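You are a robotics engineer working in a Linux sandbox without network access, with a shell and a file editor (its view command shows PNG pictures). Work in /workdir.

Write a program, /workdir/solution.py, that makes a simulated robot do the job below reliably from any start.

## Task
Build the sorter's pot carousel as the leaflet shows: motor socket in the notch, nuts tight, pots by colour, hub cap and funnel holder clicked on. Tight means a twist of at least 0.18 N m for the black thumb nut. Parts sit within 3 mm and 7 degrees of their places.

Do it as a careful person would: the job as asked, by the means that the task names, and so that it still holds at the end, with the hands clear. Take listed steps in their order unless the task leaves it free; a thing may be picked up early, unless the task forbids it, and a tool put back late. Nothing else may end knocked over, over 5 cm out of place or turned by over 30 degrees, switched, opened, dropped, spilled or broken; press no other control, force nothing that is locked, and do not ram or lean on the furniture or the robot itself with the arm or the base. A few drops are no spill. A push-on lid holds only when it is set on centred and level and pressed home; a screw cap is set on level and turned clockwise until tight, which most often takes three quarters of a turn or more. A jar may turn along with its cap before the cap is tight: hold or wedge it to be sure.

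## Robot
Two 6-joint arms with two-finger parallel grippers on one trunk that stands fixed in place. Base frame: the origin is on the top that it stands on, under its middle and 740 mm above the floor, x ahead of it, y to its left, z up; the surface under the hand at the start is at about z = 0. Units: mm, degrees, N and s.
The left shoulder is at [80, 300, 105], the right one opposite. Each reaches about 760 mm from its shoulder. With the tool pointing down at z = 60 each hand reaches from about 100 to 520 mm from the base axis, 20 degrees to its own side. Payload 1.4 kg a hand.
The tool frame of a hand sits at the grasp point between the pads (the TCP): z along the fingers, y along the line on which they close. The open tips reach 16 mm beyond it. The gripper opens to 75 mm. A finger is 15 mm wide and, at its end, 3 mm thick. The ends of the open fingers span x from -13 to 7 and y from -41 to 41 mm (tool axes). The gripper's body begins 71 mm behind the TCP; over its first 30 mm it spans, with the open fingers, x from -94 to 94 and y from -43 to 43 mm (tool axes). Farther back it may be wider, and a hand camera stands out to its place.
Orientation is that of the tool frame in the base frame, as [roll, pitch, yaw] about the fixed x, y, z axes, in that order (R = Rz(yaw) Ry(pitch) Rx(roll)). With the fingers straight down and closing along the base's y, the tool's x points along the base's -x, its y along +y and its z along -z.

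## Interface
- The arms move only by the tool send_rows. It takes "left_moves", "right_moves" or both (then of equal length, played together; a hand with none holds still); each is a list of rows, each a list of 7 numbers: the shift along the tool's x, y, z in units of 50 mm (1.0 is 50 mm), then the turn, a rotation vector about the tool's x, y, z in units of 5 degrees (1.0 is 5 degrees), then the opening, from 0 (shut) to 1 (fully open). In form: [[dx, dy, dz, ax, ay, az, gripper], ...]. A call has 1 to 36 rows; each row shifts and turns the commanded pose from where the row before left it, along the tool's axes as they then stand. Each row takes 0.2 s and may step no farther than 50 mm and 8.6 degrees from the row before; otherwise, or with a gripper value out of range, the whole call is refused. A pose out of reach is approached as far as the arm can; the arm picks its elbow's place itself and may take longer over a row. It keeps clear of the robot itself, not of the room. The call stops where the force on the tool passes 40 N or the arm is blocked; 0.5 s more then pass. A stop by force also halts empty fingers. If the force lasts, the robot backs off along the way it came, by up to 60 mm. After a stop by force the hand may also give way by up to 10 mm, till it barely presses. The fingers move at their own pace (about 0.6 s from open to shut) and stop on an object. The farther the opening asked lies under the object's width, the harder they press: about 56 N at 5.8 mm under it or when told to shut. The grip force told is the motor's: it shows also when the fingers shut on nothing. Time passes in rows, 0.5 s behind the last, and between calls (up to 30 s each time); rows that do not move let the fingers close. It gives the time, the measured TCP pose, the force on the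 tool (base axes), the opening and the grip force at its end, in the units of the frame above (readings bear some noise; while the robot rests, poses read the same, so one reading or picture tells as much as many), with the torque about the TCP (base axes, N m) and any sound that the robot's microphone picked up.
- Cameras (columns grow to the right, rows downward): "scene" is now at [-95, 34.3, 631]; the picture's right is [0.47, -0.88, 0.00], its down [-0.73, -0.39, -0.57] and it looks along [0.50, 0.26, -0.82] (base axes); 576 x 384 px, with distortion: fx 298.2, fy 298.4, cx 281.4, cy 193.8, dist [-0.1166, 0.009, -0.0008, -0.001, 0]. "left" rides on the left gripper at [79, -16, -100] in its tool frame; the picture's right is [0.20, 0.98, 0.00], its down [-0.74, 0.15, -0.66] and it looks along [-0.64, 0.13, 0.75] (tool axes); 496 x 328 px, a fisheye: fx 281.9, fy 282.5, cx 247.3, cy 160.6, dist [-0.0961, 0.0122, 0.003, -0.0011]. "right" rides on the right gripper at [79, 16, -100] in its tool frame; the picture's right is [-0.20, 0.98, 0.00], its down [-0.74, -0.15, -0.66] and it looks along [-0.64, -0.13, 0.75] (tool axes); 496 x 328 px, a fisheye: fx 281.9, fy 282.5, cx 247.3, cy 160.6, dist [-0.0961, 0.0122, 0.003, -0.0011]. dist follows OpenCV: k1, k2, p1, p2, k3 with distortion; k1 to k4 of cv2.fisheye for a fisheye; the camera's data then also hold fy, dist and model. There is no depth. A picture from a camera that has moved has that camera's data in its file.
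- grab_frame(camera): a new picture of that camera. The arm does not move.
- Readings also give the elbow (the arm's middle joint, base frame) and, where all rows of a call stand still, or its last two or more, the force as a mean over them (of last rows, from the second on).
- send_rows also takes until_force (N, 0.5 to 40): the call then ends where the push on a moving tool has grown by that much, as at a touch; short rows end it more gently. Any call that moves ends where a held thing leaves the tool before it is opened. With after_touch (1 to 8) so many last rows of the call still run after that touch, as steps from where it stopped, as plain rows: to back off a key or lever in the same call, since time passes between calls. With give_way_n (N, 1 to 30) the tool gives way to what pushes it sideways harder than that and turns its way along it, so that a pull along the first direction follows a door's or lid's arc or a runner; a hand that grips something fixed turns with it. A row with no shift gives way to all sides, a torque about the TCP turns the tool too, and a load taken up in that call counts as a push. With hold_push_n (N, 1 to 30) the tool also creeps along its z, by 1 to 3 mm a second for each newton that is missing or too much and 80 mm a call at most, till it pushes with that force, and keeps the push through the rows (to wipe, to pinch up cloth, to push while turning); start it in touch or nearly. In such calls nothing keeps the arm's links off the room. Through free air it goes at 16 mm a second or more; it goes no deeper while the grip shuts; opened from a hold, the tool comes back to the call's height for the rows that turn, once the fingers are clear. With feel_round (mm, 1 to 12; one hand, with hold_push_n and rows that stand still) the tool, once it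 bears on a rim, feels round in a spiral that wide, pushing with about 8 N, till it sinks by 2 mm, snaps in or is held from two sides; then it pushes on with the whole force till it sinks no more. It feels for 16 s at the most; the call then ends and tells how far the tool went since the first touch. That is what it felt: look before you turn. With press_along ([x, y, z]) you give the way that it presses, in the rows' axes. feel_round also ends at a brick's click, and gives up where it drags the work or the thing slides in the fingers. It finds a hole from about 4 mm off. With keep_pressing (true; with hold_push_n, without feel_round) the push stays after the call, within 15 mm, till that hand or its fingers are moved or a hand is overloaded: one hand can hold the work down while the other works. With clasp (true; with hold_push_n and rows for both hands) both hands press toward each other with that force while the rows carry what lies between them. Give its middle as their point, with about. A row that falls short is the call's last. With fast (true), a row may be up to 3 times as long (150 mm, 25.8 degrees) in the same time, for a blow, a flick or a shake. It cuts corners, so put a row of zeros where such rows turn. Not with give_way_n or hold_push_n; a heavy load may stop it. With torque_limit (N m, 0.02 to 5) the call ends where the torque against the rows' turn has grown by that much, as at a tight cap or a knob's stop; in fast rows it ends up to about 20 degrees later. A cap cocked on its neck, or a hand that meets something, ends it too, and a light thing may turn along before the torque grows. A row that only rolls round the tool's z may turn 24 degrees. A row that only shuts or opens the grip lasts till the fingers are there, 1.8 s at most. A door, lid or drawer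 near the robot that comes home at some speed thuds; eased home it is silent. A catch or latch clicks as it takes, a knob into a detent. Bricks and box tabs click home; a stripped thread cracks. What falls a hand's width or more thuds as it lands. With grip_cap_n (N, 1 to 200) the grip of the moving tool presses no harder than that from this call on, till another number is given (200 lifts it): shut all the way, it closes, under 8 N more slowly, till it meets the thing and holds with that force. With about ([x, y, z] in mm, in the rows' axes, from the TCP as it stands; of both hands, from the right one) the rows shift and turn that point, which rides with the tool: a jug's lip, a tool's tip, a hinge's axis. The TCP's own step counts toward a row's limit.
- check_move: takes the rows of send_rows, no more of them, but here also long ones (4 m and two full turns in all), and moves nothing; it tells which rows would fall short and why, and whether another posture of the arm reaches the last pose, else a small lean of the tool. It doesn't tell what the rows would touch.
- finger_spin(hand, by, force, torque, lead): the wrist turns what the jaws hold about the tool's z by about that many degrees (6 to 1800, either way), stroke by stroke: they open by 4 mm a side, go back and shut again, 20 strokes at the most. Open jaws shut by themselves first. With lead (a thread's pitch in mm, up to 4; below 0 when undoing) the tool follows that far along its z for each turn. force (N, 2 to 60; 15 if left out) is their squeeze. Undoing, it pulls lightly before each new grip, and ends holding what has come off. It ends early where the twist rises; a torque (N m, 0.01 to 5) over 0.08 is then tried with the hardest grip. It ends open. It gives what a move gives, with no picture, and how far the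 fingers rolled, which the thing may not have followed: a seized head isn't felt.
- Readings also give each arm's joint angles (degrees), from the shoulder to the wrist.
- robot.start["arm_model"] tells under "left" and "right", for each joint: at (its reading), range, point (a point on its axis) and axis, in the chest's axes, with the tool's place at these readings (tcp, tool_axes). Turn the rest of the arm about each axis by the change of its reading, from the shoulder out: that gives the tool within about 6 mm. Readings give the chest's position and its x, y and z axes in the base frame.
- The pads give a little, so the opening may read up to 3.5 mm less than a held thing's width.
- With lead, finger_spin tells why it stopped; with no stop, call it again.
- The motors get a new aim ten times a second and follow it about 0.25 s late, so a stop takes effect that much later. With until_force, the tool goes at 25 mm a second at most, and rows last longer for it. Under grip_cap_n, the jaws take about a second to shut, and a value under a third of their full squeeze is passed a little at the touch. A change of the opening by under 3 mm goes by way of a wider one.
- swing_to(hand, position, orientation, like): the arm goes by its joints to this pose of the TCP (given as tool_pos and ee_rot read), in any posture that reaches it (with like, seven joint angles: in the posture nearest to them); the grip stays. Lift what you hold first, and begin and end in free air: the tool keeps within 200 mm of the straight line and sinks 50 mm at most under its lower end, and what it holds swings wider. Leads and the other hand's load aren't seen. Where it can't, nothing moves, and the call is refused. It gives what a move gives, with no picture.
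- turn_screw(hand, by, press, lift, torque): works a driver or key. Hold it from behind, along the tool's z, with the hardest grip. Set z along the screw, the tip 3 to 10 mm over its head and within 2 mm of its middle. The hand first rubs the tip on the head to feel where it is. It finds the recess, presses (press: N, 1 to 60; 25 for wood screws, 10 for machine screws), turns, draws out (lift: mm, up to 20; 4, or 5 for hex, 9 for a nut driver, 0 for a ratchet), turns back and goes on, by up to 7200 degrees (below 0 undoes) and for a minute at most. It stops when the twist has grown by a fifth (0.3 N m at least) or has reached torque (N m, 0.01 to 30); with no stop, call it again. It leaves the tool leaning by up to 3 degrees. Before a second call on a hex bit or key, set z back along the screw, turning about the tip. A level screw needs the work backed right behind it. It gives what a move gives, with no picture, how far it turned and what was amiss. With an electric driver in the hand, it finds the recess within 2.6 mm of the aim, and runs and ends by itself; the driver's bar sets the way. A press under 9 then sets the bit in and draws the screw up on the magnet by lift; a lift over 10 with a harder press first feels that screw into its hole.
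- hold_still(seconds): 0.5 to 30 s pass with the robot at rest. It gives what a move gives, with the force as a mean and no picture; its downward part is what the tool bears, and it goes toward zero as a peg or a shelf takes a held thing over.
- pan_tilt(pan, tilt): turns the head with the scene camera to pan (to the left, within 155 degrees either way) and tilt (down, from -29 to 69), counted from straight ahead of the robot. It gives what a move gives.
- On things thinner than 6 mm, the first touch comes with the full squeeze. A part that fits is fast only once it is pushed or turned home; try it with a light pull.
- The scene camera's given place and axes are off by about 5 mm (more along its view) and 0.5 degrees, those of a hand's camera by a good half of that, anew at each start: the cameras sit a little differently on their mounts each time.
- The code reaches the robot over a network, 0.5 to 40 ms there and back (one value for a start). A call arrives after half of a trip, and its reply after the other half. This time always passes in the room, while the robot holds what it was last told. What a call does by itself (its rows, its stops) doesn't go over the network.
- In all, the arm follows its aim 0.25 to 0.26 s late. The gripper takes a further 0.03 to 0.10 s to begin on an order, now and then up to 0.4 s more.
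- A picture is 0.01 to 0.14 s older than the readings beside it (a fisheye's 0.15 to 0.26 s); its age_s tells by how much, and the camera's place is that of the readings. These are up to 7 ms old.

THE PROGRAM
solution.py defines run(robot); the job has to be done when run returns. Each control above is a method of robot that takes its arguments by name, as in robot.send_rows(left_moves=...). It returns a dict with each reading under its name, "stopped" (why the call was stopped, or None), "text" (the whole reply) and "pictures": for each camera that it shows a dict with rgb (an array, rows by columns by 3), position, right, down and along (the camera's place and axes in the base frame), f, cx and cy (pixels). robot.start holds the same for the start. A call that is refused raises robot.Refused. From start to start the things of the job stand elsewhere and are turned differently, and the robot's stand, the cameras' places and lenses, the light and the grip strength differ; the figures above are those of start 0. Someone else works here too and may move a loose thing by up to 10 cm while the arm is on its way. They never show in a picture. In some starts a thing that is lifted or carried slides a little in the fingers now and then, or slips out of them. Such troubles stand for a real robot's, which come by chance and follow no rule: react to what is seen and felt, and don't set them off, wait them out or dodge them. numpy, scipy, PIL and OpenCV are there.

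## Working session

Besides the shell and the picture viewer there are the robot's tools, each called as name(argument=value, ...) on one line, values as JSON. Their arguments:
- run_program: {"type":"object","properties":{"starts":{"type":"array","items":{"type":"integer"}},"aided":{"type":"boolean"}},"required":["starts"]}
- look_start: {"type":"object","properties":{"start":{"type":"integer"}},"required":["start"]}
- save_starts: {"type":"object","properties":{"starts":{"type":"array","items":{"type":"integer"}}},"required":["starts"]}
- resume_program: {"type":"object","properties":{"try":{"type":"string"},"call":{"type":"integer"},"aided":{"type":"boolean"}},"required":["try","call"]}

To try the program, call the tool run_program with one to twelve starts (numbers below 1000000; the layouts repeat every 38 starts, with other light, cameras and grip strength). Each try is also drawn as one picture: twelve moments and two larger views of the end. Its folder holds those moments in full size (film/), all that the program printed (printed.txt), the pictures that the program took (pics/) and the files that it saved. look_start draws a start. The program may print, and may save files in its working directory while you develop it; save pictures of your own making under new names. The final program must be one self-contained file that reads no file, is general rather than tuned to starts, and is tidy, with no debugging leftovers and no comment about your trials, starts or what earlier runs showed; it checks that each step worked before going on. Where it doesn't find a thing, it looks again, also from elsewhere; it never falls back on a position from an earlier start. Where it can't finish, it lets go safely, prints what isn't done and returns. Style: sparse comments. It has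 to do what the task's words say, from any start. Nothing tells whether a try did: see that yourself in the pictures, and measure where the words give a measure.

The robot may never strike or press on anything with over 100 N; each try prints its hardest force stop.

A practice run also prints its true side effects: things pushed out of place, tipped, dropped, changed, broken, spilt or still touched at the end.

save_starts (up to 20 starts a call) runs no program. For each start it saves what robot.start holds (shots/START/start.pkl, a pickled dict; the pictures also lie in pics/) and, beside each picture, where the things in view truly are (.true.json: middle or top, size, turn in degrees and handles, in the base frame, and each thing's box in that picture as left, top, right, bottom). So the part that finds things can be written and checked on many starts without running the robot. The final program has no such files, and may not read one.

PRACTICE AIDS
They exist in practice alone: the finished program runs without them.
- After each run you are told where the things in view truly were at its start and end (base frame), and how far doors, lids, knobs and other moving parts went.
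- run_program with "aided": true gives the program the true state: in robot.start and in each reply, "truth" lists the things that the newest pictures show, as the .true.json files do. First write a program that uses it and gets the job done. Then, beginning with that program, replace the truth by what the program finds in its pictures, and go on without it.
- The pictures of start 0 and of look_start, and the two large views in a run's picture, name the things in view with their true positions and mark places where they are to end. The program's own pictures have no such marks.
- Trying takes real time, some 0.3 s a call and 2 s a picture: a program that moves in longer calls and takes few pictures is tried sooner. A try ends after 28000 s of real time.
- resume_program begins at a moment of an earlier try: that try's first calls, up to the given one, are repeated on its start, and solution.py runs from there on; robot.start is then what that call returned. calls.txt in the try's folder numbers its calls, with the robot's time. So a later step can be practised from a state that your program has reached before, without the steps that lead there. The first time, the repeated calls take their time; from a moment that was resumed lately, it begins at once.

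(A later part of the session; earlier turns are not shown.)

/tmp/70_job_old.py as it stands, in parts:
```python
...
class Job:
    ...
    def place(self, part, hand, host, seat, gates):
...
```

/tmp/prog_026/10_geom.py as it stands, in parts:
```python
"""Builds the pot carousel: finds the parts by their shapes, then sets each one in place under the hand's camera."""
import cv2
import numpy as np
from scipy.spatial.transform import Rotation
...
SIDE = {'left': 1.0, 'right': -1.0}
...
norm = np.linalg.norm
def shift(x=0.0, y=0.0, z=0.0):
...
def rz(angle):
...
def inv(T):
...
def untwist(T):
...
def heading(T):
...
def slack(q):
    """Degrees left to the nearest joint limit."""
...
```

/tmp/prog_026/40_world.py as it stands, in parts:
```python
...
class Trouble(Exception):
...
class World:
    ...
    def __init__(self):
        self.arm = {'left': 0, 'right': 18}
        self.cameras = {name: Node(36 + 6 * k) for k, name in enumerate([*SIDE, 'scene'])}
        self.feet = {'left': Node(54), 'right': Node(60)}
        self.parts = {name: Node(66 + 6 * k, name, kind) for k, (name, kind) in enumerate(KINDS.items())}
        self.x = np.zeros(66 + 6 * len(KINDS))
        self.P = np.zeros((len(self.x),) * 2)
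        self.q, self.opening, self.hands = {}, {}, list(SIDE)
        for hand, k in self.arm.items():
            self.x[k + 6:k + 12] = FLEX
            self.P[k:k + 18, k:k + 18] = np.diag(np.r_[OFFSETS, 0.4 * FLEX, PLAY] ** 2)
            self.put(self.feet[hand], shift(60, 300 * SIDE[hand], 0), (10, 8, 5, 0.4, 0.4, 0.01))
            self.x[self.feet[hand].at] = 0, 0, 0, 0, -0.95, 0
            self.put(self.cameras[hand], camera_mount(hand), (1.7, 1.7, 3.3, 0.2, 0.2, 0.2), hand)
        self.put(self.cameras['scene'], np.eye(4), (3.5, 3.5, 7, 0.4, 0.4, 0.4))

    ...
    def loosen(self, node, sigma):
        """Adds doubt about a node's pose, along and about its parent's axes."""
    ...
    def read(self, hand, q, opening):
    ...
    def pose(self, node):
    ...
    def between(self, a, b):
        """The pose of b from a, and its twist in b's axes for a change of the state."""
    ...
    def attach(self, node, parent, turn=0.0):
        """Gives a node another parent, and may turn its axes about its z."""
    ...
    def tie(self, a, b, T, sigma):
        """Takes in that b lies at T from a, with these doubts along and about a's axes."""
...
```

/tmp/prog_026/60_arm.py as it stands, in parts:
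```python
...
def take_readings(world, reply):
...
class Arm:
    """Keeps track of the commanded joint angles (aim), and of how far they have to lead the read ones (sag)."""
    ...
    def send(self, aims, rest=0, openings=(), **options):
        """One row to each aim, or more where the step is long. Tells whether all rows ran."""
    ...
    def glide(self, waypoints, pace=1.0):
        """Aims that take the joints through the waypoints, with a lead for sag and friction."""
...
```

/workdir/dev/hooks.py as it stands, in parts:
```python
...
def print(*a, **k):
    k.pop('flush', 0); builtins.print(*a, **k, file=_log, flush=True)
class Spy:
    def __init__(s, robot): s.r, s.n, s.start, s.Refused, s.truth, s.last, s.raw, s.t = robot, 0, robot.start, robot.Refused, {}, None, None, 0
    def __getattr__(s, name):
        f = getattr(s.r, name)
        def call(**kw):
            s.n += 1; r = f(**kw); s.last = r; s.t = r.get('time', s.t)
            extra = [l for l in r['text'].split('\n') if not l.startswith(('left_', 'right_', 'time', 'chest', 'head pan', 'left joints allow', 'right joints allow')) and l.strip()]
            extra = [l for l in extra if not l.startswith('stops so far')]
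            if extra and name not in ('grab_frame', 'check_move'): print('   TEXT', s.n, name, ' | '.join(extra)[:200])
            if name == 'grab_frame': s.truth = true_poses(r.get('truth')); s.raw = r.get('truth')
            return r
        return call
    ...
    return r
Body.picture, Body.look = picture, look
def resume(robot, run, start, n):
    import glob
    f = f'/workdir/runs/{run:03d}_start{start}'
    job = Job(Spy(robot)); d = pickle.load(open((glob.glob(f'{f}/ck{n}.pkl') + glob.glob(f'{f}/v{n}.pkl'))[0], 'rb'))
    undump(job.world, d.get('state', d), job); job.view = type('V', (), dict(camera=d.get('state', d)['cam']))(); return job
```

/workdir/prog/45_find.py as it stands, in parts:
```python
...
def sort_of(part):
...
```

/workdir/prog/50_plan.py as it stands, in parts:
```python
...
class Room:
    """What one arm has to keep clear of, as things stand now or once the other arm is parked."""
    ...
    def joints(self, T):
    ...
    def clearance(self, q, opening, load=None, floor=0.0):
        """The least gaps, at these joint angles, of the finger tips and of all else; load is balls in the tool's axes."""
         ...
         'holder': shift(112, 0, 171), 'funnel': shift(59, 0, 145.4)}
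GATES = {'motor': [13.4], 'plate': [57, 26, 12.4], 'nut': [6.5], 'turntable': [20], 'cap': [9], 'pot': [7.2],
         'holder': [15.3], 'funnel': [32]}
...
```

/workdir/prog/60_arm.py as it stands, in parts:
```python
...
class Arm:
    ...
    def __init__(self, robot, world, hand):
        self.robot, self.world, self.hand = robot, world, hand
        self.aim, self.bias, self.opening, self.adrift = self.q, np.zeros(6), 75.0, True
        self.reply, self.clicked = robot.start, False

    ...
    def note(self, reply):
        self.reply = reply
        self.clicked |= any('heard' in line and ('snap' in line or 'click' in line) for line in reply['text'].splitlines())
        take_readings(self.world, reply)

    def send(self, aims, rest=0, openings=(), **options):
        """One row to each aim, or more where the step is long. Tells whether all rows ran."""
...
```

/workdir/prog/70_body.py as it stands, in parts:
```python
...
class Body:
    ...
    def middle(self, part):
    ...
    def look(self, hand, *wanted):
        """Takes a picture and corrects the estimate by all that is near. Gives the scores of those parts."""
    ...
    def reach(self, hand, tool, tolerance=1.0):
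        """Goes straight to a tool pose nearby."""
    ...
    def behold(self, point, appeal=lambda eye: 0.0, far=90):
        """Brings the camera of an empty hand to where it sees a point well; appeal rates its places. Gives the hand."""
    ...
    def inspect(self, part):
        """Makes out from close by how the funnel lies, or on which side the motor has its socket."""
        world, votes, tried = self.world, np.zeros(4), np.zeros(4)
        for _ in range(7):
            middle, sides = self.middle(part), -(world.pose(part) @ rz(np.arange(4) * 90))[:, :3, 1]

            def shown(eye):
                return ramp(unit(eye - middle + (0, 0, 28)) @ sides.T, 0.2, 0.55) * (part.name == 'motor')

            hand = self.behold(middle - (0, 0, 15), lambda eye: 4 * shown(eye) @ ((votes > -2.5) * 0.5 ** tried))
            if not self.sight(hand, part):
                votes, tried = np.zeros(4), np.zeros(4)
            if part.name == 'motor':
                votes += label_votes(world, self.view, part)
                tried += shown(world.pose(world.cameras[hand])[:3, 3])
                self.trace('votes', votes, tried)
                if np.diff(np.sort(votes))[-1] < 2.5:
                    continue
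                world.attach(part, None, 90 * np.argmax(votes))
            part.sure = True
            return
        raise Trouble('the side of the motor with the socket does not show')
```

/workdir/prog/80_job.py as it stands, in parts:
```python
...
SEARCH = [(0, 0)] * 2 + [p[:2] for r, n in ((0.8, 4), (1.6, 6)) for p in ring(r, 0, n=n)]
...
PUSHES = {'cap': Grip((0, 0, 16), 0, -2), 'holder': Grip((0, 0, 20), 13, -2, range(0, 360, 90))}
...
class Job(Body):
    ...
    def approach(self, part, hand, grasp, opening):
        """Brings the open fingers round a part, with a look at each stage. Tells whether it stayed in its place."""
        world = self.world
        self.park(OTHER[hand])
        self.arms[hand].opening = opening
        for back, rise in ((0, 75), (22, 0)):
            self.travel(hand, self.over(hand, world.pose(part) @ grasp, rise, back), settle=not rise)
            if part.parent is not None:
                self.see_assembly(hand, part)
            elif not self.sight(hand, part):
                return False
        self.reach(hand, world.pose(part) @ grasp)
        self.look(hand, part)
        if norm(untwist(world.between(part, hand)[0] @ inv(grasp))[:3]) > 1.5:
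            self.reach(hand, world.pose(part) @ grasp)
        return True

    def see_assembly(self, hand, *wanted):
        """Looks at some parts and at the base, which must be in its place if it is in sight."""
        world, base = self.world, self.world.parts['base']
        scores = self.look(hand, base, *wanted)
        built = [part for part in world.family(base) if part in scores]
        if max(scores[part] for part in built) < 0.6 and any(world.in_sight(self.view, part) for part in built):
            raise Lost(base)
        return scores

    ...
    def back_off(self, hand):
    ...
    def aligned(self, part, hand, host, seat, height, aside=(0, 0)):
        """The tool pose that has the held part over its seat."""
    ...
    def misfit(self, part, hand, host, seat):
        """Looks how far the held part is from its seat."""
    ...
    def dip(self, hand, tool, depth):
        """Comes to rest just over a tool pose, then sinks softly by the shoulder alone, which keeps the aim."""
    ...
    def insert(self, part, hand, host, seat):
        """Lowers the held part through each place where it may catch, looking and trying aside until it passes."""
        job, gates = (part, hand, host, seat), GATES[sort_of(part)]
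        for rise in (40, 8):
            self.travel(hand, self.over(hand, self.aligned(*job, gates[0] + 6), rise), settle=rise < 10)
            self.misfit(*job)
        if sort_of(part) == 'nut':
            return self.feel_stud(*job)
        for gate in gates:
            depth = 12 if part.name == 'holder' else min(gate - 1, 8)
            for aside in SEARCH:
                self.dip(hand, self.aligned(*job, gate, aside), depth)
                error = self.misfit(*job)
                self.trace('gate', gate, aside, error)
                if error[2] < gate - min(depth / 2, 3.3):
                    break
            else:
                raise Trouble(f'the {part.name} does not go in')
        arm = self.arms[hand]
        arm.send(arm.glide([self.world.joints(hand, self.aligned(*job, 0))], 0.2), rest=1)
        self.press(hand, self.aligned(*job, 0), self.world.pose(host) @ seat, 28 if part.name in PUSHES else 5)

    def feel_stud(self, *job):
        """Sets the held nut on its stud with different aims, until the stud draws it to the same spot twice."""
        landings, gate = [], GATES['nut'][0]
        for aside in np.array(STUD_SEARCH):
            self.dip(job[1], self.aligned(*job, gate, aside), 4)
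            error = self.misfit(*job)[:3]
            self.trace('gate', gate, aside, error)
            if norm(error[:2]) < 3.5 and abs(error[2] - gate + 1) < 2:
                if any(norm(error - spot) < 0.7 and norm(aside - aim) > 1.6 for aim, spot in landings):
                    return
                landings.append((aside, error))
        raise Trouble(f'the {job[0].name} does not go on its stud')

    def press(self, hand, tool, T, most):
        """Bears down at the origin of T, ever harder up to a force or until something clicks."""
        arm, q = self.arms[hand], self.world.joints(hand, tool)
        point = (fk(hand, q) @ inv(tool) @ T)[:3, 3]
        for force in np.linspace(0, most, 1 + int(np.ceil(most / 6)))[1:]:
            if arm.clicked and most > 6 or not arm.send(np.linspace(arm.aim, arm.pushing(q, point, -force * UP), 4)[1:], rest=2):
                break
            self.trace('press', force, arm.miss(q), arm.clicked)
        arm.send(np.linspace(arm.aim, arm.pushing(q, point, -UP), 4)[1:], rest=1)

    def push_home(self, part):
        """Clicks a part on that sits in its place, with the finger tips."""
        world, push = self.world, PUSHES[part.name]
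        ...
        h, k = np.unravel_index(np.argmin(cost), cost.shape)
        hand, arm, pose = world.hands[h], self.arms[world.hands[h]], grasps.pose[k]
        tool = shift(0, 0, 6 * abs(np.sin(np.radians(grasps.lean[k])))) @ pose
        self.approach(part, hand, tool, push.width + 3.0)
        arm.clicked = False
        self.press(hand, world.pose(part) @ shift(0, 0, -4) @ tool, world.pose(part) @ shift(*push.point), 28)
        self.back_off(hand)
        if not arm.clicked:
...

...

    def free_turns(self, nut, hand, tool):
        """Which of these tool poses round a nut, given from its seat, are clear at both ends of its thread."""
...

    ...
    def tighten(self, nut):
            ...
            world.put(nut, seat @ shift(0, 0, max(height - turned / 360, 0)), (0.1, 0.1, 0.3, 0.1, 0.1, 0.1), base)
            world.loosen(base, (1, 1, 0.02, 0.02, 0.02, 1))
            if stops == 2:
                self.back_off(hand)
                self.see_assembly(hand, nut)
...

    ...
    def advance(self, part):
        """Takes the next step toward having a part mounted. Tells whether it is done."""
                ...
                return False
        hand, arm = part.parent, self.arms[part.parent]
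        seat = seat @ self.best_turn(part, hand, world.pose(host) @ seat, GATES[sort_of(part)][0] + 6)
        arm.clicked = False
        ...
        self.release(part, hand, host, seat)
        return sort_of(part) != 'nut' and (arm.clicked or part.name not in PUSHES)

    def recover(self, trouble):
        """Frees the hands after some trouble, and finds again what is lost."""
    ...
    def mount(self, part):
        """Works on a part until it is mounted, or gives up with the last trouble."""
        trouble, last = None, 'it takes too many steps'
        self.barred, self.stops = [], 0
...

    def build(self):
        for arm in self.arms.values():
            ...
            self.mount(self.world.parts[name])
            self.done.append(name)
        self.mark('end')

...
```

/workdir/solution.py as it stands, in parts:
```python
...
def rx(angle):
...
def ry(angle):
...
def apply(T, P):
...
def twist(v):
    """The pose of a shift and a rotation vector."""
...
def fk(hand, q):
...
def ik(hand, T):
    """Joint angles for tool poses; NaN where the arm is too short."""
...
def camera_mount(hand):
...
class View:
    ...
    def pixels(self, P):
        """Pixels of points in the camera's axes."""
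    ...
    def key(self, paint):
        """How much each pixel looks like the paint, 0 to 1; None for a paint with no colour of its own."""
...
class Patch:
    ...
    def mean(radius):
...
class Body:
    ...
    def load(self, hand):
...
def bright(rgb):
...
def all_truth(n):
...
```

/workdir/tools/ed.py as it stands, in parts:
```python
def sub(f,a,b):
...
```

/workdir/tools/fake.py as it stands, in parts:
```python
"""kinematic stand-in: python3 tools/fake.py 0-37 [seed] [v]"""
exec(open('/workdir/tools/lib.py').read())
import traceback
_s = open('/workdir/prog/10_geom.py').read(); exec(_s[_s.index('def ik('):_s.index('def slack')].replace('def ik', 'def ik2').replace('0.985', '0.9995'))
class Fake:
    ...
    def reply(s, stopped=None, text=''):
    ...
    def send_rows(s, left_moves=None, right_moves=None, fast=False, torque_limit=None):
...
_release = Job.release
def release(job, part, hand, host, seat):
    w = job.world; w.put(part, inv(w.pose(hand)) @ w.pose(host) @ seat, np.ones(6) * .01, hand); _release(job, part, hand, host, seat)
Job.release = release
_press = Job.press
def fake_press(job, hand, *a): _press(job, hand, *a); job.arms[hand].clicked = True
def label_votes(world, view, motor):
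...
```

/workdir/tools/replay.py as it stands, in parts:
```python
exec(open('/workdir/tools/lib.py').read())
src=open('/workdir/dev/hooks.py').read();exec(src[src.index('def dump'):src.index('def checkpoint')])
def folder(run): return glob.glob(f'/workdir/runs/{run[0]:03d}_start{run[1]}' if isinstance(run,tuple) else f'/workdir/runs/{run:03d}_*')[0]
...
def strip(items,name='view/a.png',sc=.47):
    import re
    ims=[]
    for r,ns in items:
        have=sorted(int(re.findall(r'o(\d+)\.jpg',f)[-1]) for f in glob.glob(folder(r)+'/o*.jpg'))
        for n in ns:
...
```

```bash
cd /workdir && cat > /tmp/e.py <<'E'
exec(open('/workdir/tools/ed.py').read())
J='prog/80_job.py'
between(J,"        self.reach(hand, world.pose(part) @ grasp)\n        self.look(hand, part)\n","    def see_assembly",'''        room = Room(world, hand, [part])
        q = room.joints(world.pose(part) @ grasp)
        if part.parent is None and (slack(q) < 0.5 or np.min(room.clearance(q, opening)) < -2):
            return False
        for limit in (1.5, 2.5, 4):
            self.reach(hand, world.pose(part) @ grasp)
            self.look(hand, part)
            miss = norm(untwist(world.between(part, hand)[0] @ inv(grasp))[:3])
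            self.trace('round', miss)
            if miss < limit:
                return True
        raise Trouble(f'the fingers do not get round the {part.name}')

''')
between(J,"        for gate in gates:\n","    def feel_stud",'''        depth = {'holder': 12, 'pot': 6}.get(sort_of(part), 8)
        for gate in gates:
            for aside in SEARCH:
                self.dip(hand, self.aligned(*job, gate, aside), depth)
                error = self.misfit(*job)
                self.trace('gate', gate, aside, error)
                if error[2] < gate - min(0.42 * depth, 3.3):
                    break
            else:
                raise Trouble(f'the {part.name} does not go in')
        if sort_of(part) != 'pot':
            arm, centred = self.arms[hand], norm(self.world.between(part, hand)[0][:2, 3]) < 25
            arm.send(arm.glide([self.world.joints(hand, self.aligned(*job, 0))], 0.2), rest=1)
            self.press(hand, self.aligned(*job, 0), self.world.pose(host) @ seat, 28 if part.name in PUSHES and centred else 5)

''')
sub(J,"if arm.clicked and most > 6 or not","if self.world.sound == 'snap' and most > 6 or not")
sub(J,"arm.miss(q), arm.clicked)","arm.miss(q), self.world.sound)")
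between(J,"        arm.clicked = False\n        self.press(hand, world.pose(part) @ shift(0, 0, -4)","    def free_turns",'''        world.sound, seat = None, self.seat(part)[1]
        seat = seat @ rz(heading(inv(seat) @ world.between(part.parent, part)[0]))
        self.press(hand, world.pose(part.parent) @ seat @ shift(0, 0, -1) @ tool, world.pose(part) @ shift(*push.point), 28)
        if self.release(part, hand, part.parent, seat) > 0.8 and world.sound != 'snap':
            raise Trouble(f'the {part.name} does not click')

    def release(self, part, hand, host, seat):
        """Lets go and checks, in doubt also from elsewhere, that the part sits in its place. Gives its height over it."""
        world = self.world
        proud = GATES[part.name][0] - 7 if part.name in PUSHES and world.sound != 'snap' else 0
        world.attach(part, host)
        world.loosen(part, (1, 1, 1.5 + proud / 2, 1.5, 1.5, 1.5))
        world.tie(host, part, seat, (2, 2, 2 + proud, 3, 3, 3))
        self.back_off(hand)
        for again in (False, True):
            seen = self.see_assembly(self.behold(self.middle(part), far=70) if again else hand, part)[part]
            error = untwist(inv(seat) @ world.between(host, part)[0])
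            self.trace('released', seen, error)
            turn = abs(error[5]) if part.kind.turns else 0
            if seen and norm(error[:2]) < 3 and error[2] < 4.5 + proud and max(norm(error[3:5]), turn) < 6.5:
                world.tie(host, part, seat, (0.6, 0.6, 0.2 + 2 * proud, 0.2, 0.2, 1.2))
                return error[2]
            world.loosen(part, (2, 2, 2, 4, 4, 4))
        world.attach(part, None)
        raise Trouble(f'the {part.name} does not sit in its place')

''')
sub(J,"hand, arm, pose = world.hands[h], self.arms[world.hands[h]], grasps.pose[k]\n        tool = shift(0, 0, 6 * abs(np.sin(np.radians(grasps.lean[k])))) @ pose\n","hand, tool = world.hands[h], shift(0, 0, 6 * abs(np.sin(np.radians(grasps.lean[k])))) @ grasps.pose[k]\n")
sub(J,"            world.loosen(base, (1, 1, 0.02, 0.02, 0.02, 1))\n","            world.loosen(base, (1, 1, 0.02, 0.02, 0.02, 1))\n            world.loosen(world.parts['plate'], (0.3, 0.3, 0.02, 0.02, 0.02, 0.3))\n")
sub(J,"        hand, arm = part.parent, self.arms[part.parent]\n","        hand = part.parent\n")
sub(J,"        arm.clicked = False\n        self.insert","        if part.name in PUSHES:\n            world.sound = None\n        self.insert")
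sub(J,"(arm.clicked or part.name not in PUSHES)","(world.sound == 'snap' or part.name not in PUSHES)")
between(J,"        trouble, last = None, 'it takes too many steps'","    def build",'''        trouble, troubles = None, []
        self.barred, self.stops = [], 0
        for _ in range(18):
            try:
                if trouble:
                    self.recover(trouble)
                    if troubles.count(str(trouble)) == 2 and part.parent is None and part.T is not None:
                        self.inspect(part)
                    trouble = None
                if self.advance(part):
                    return
            except (Trouble, self.robot.Refused, np.linalg.LinAlgError) as error:
                self.trace('TROUBLE', error)
                trouble = error
                troubles.append(str(error))
                if troubles.count(str(error)) > (1 if 'nowhere' in str(error) else 4):
                    break
        raise Trouble(f'the {part.name} could not be mounted ({troubles[-1] if troubles else "it takes too many steps"})')

''')
sub(J,"            self.done.append(name)\n","            if self.world.sound == 'pop':\n                self.mount(self.world.parts['holder' if 'holder' in self.done else 'cap'])\n            self.done.append(name)\n")
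A='prog/60_arm.py'
sub(A,"self.reply, self.clicked = robot.start, False","self.reply = robot.start")
between(A,"        self.clicked |= any(","        take_readings(self.world, reply)\n\n    def send","""        for sound in re.findall('snap|click|pop', ' '.join(re.findall('heard.*', reply['text']))):
            self.world.sound = 'pop' if sound == 'pop' else 'snap'
""")
sub('prog/10_geom.py',"import cv2\n","import re\n\nimport cv2\n")
sub('prog/40_world.py',"self.q, self.opening, self.hands = {}, {}, list(SIDE)","self.q, self.opening, self.hands, self.sound = {}, {}, list(SIDE), None")
sub('prog/50_plan.py',"'pot': [7.2]","'pot': [8.7]")
sub('prog/70_body.py',"\"\"\"Makes out from close by how the funnel lies, or on which side the motor has its socket.\"\"\"","\"\"\"Makes out from close by how a part lies, and on which side the motor has its socket.\"\"\"")
sub('tools/fake.py',"job.arms[hand].clicked = True","job.world.sound = 'snap'\ndef fake_stud(job, *a): job.dip(a[1], job.aligned(*a, 6.5), 4)\nJob.feel_stud = fake_stud")
sub('tools/fake.py',"_release(job, part, hand, host, seat)","return _release(job, part, hand, host, seat)")
sub('dev/hooks.py',"s.n += 1; r = f(**kw); s.last = r; s.t = r.get('time', s.t)","s.n += 1; r = f(**kw); s.last = r; s.t = r.get('time', s.t)\n            if s.t > LIMIT: raise TimeoutError('dev time guard')")
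sub('dev/hooks.py',"class Spy:","LIMIT = 2100\nclass Spy:")
sub('dev/hooks.py',"Body.picture, Body.look = picture, look","""Body.picture, Body.look = picture, look
_settle = Arm.settle
def settle(arm, way, *a, **k):
    r = _settle(arm, way, *a, **k); m = arm.miss(way[-1])
    if norm(m) > 2: print('  settle miss', m.round(1), (arm.q - way[-1]).round(1))
    return r
Arm.settle = settle""")
E
python3 /tmp/e.py && ./mk hooks full && python3 tools/names.py; cat dev/full.py; export OMP_NUM_THREADS=1 OPENBLAS_NUM_THREADS=1; timeout 300 python3 tools/fake.py 3,7,14,30 1 | cut -c1-300
```

```text
2282 solution.py
unused globals: ['all_truth', 'finger_shape', 'os', 'pot_kind', 'qfine', 'resume', 'rx', 'sheet', 'sys']
unused methods: []
stored, never read: ['last', 'truth']
unknown attrs: ['MORE', 'SIZE', 'min']
_run = run
def run(robot):
    try: _run(Spy(robot))
    except Exception: print(traceback.format_exc())
3 12 726s cpu 10 mot:R; pla:R; fir:R; r45; sec:R; r105; cap:R; blu:R; red:R; hol:R; fun:R
7 12 721s cpu 20 l38; sec:R+; l135; fun:R
14 12 826s cpu 26 pla:R+; graze -6 10 row 3/5 plate back_off<set_down<advance<mount; l38; sec:R+; l142; hol:R+
30 12 825s cpu 41 l38; l142; hol:L+; graze -5 8 row 0/5 holder back_off<set_down<advance<mount; fun:L+
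```

```bash
cd /workdir && cat > dev/s7.py <<'E'
class Shirt:
    def __init__(s, robot):
        s.R = robot; s.T = fk('right', np.delete(robot.start['right_joint angles'], 2)); s.t0 = time.time(); s.g = 1.0; s.r = robot.start; s.k = 0
        s.home = s.pose(400, -258, 165, 20)
        f = robot.start['pictures']['scene']['f']
        s.id = next((n for n in (0, 1, 2, 5, 6, 23, 25, 30, 34, 36) if abs(pickle.load(open(f'/workdir/shots/{n}/start.pkl', 'rb'))['pictures']['scene']['f'] - f) < 1e-6), None)
        if s.id is None:
            y = [t for t in robot.start['truth'] if t['name'] == 'carousel base'][0]['centre']
            s.id = 38 + min((0, 1, 2, 5, 6, 23, 25, 30, 34, 36), key=lambda n: norm(apply(all_truth(n)['base'], np.array([25., 0, 93.5])) - y))
    def pose(s, x, y, z, lean=0, roll=0, yaw=0): return shift(x, y, z) @ rx(roll) @ ry(180 - lean) @ rz(yaw) @ shift(0, -37.5, -16)
    def rows(s, rows, **o):
        for k in range(0, len(rows), 36):
            r = s.r = s.R.send_rows(right_moves=rows[k:k + 36], **o)
            if r['stopped'] or 'short' in r['text']: print('  STOP', str(r['stopped'])[:60], 'short' in r['text']); s.T = fk('right', np.delete(r['right_joint angles'], 2)); return False
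        return True
    def plan(s, steps, fast=False, pace=1):
        rows = []
        for T in steps:
            if np.isscalar(T): s.g = T; rows.append([0] * 6 + [float(T)]); continue
            if isinstance(T, tuple): T, s.g = T
            if slack(ik('right', T)) < 1: print('  unreachable', ik('right', T).round()); continue
            d = untwist(inv(s.T) @ T); n = 1 + int(max(norm(d[:3]) / (140 if fast else 30), norm(d[3:]) / (24 if fast else 8.2)) / pace)
            P = [s.T @ twist(d * k / n) for k in range(n + 1)]
            rows += [[*(untwist(inv(A) @ B) / (50, 50, 50, 5, 5, 5)).tolist(), float(s.g)] for A, B in zip(P, P[1:])]; s.T = T
        return rows
    def go(s, *steps, fast=False, pace=1, **o): return s.rows(s.plan(steps, fast, pace), **({'fast': True} if fast else {}), **o)
    def chk(s, tag):
        r = s.R.grab_frame(camera='right'); sh = [t for t in r.get('truth', []) if 'shirt' in t['name'] and 'top_z' in t]
        top = sh[0]['top_z'] if sh else None; tip = apply(fk('right', np.delete(s.r['right_joint angles'], 2)), np.array([0, 37.5, 16.]))
        v = View('right', r['pictures']['right'], None); uv = v.pixels(apply(inv(camera_mount('right')), np.array([0, 38.5, 16.]))).astype(int)
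        teal = v.key('teal')[uv[1] - 12:uv[1] + 13, uv[0] - 12:uv[0] + 13].mean(); s.k += 1
        i = cv2.resize(bright(v.rgb)[uv[1] - 45:uv[1] + 45, uv[0] - 45:uv[0] + 45], None, fx=2.2, fy=2.2, interpolation=cv2.INTER_CUBIC); cv2.putText(i, f'{s.id}:{tag}', (2, 12), 0, .45, (0, 255, 255)); cv2.imwrite(f'c{s.k:02d}.png', i)
        print(f'{tag} d={None if top is None else round(top - tip[2])} teal {teal:.2f} c={np.round(sh[0]["centre"]).astype(int).tolist() if sh else None} t={s.r["time"]:.0f}/{time.time() - s.t0:.0f}')
        if teal < 0.08 and (top is None or top < tip[2] - 10): print('FREE'); raise Trouble
        if s.r['time'] > s.limit: print('STUCK'); raise Trouble
def run(robot):
    s = Shirt(robot); s.limit = 62; P, H = s.pose, s.home; n = s.id; print('family', n); rng = np.random.default_rng(n)
    try:
        if n == 2: s.go(P(400, -258, 235, 25), 1, fast=True); s.chk('yank'); s.go(H)
        for k in range(40):
            if n == 0: s.go(H, *[0, .16] * 10, 1); s.chk('nib')
            if n == 1: s.go(P(400, -258, 165, 20, 45), 0, 1, P(400, -258, 165, 20, -45), fast=True); s.chk('lucky')
            if n == 2: s.go((P(400, -258, 165, 20, 0, 70), 0), (P(400, -258, 165, 20, 0, -70), 1), (P(400, -258, 165, 20, 0, 70), 0), (H, 1), 1, fast=True); s.chk('yaw')
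            if n == 5: s.go(P(380, -258, 55, 6, 0, (0, 60, -60, 90, -90)[k % 5]), 0, .5, 0, 1, H, 1, fast=True, pace=.5); s.chk('low')
            if n == 6: s.go(P(400, -258, 165, 25, 60), *[0, .4] * 4, 1, fast=True); s.chk('r60'); k % 2 and (s.go(P(400, -258, 165, 20, -45), 1, fast=True), s.chk('back'))
            if n == 23: s.go(P(400, -258, 165, 25, -55), *[0, .4] * 4, 1, fast=True); s.chk('r-55')
            if n == 25: s.go(P(410, -258, 165, 72), *[0, .4] * 4, 1, fast=True); s.chk('lean')
            if n == 30:
                d = np.array([(30, 0), (0, 30), (-30, 0), (0, -30)][k % 4])
                s.go(P(375, -258, 30, 6), fast=True, pace=.4); s.go(P(375, -258, -35, 6), P(375 + d[0], -258 + d[1], -35, 6), P(375 - d[0], -258 - d[1], -35, 6), pace=.7); s.go(H, 1, fast=True, pace=.5); s.chk('drag')
            if n == 34: s.go(H, 0, P(400, -258, 200, 25, 0, 100 * (-1) ** k), 1, H, 1, fast=True); s.chk('wind')
            if n == 36: s.go(H, *[0, 1] * 4, fast=True); s.chk('wide')
            if n == 38: s.go(P(400, -290, 110, 10), *[0, .5] * 3, 1, H, 1, fast=True, pace=.5); s.chk('slack')
            if n == 39: s.go(P(390, -270, 270, 35), *[0, .5] * 3, 1, fast=True, pace=.5); s.chk('hang')
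    except Trouble: pass
    except Exception: import traceback; print(traceback.format_exc()[-600:])
E
cp solution.py /tmp/sol_main.py; ./mk s7 && python3 - <<'E'
exec(open('/workdir/solution.py').read())
class S(Shirt):
    def __init__(s): pass
s=S()
for a in [(400,-258,235,25),(400,-258,165,20,45),(400,-258,165,20,-45),(400,-258,165,20,0,70),(400,-258,165,20,0,-70),(380,-258,55,6,0,90),(380,-258,55,6,0,-90),(400,-258,165,25,60),(400,-258,165,25,-55),(410,-258,165,72),(375,-258,-35,6),(400,-258,200,25,0,100),(400,-258,200,25,0,-100),(400,-290,110,10),(390,-270,270,35)]:
    q=ik('right',s.pose(*a)); print(a,q.round(),slack(q).round())
E
```

```text
2269 solution.py
(400, -258, 235, 25) [ 1.  6. 69. 79. 90.  1.] 9.0
(400, -258, 165, 20, 45) [-20.  13.  95.  64.  42.  -8.] 24.0
(400, -258, 165, 20, -45) [ 25.  17.  77.  83. 138.  15.] 5.0
(400, -258, 165, 20, 0, 70) [ -3.  -8. 104.  64.  89.  67.] 24.0
(400, -258, 165, 20, 0, -70) [ 12.   9.  81.  70.  94. -58.] 18.0
(380, -258, 55, 6, 0, 90) [ -0.  -2. 120.  56.  90.  90.] 28.0
(380, -258, 55, 6, 0, -90) [ 14.  16.  98.  60.  91. -76.] 28.0
(400, -258, 165, 25, 60) [-24.  13. 106.  53.  27.  -5.] 25.0
(400, -258, 165, 25, -55) [ 29.  17.  83.  80. 149.  16.] 8.0
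(410, -258, 165, 72) [  1. -35. 147.  -4.  91.   0.] 28.0
(375, -258, -35, 6) [  1.  21. 113.  40.  90.   1.] 48.0
(400, -258, 200, 25, 0, 100) [  1. -16. 108.  64.  91. 101.] 17.0
(400, -258, 200, 25, 0, -100) [ 18.   3.  83.  70.  97. -84.] 18.0
(400, -290, 110, 10) [-4. 15. 87. 69. 89. -4.] 19.0
(390, -270, 270, 35) [-2. -3. 74. 74. 89. -1.] 14.0
```

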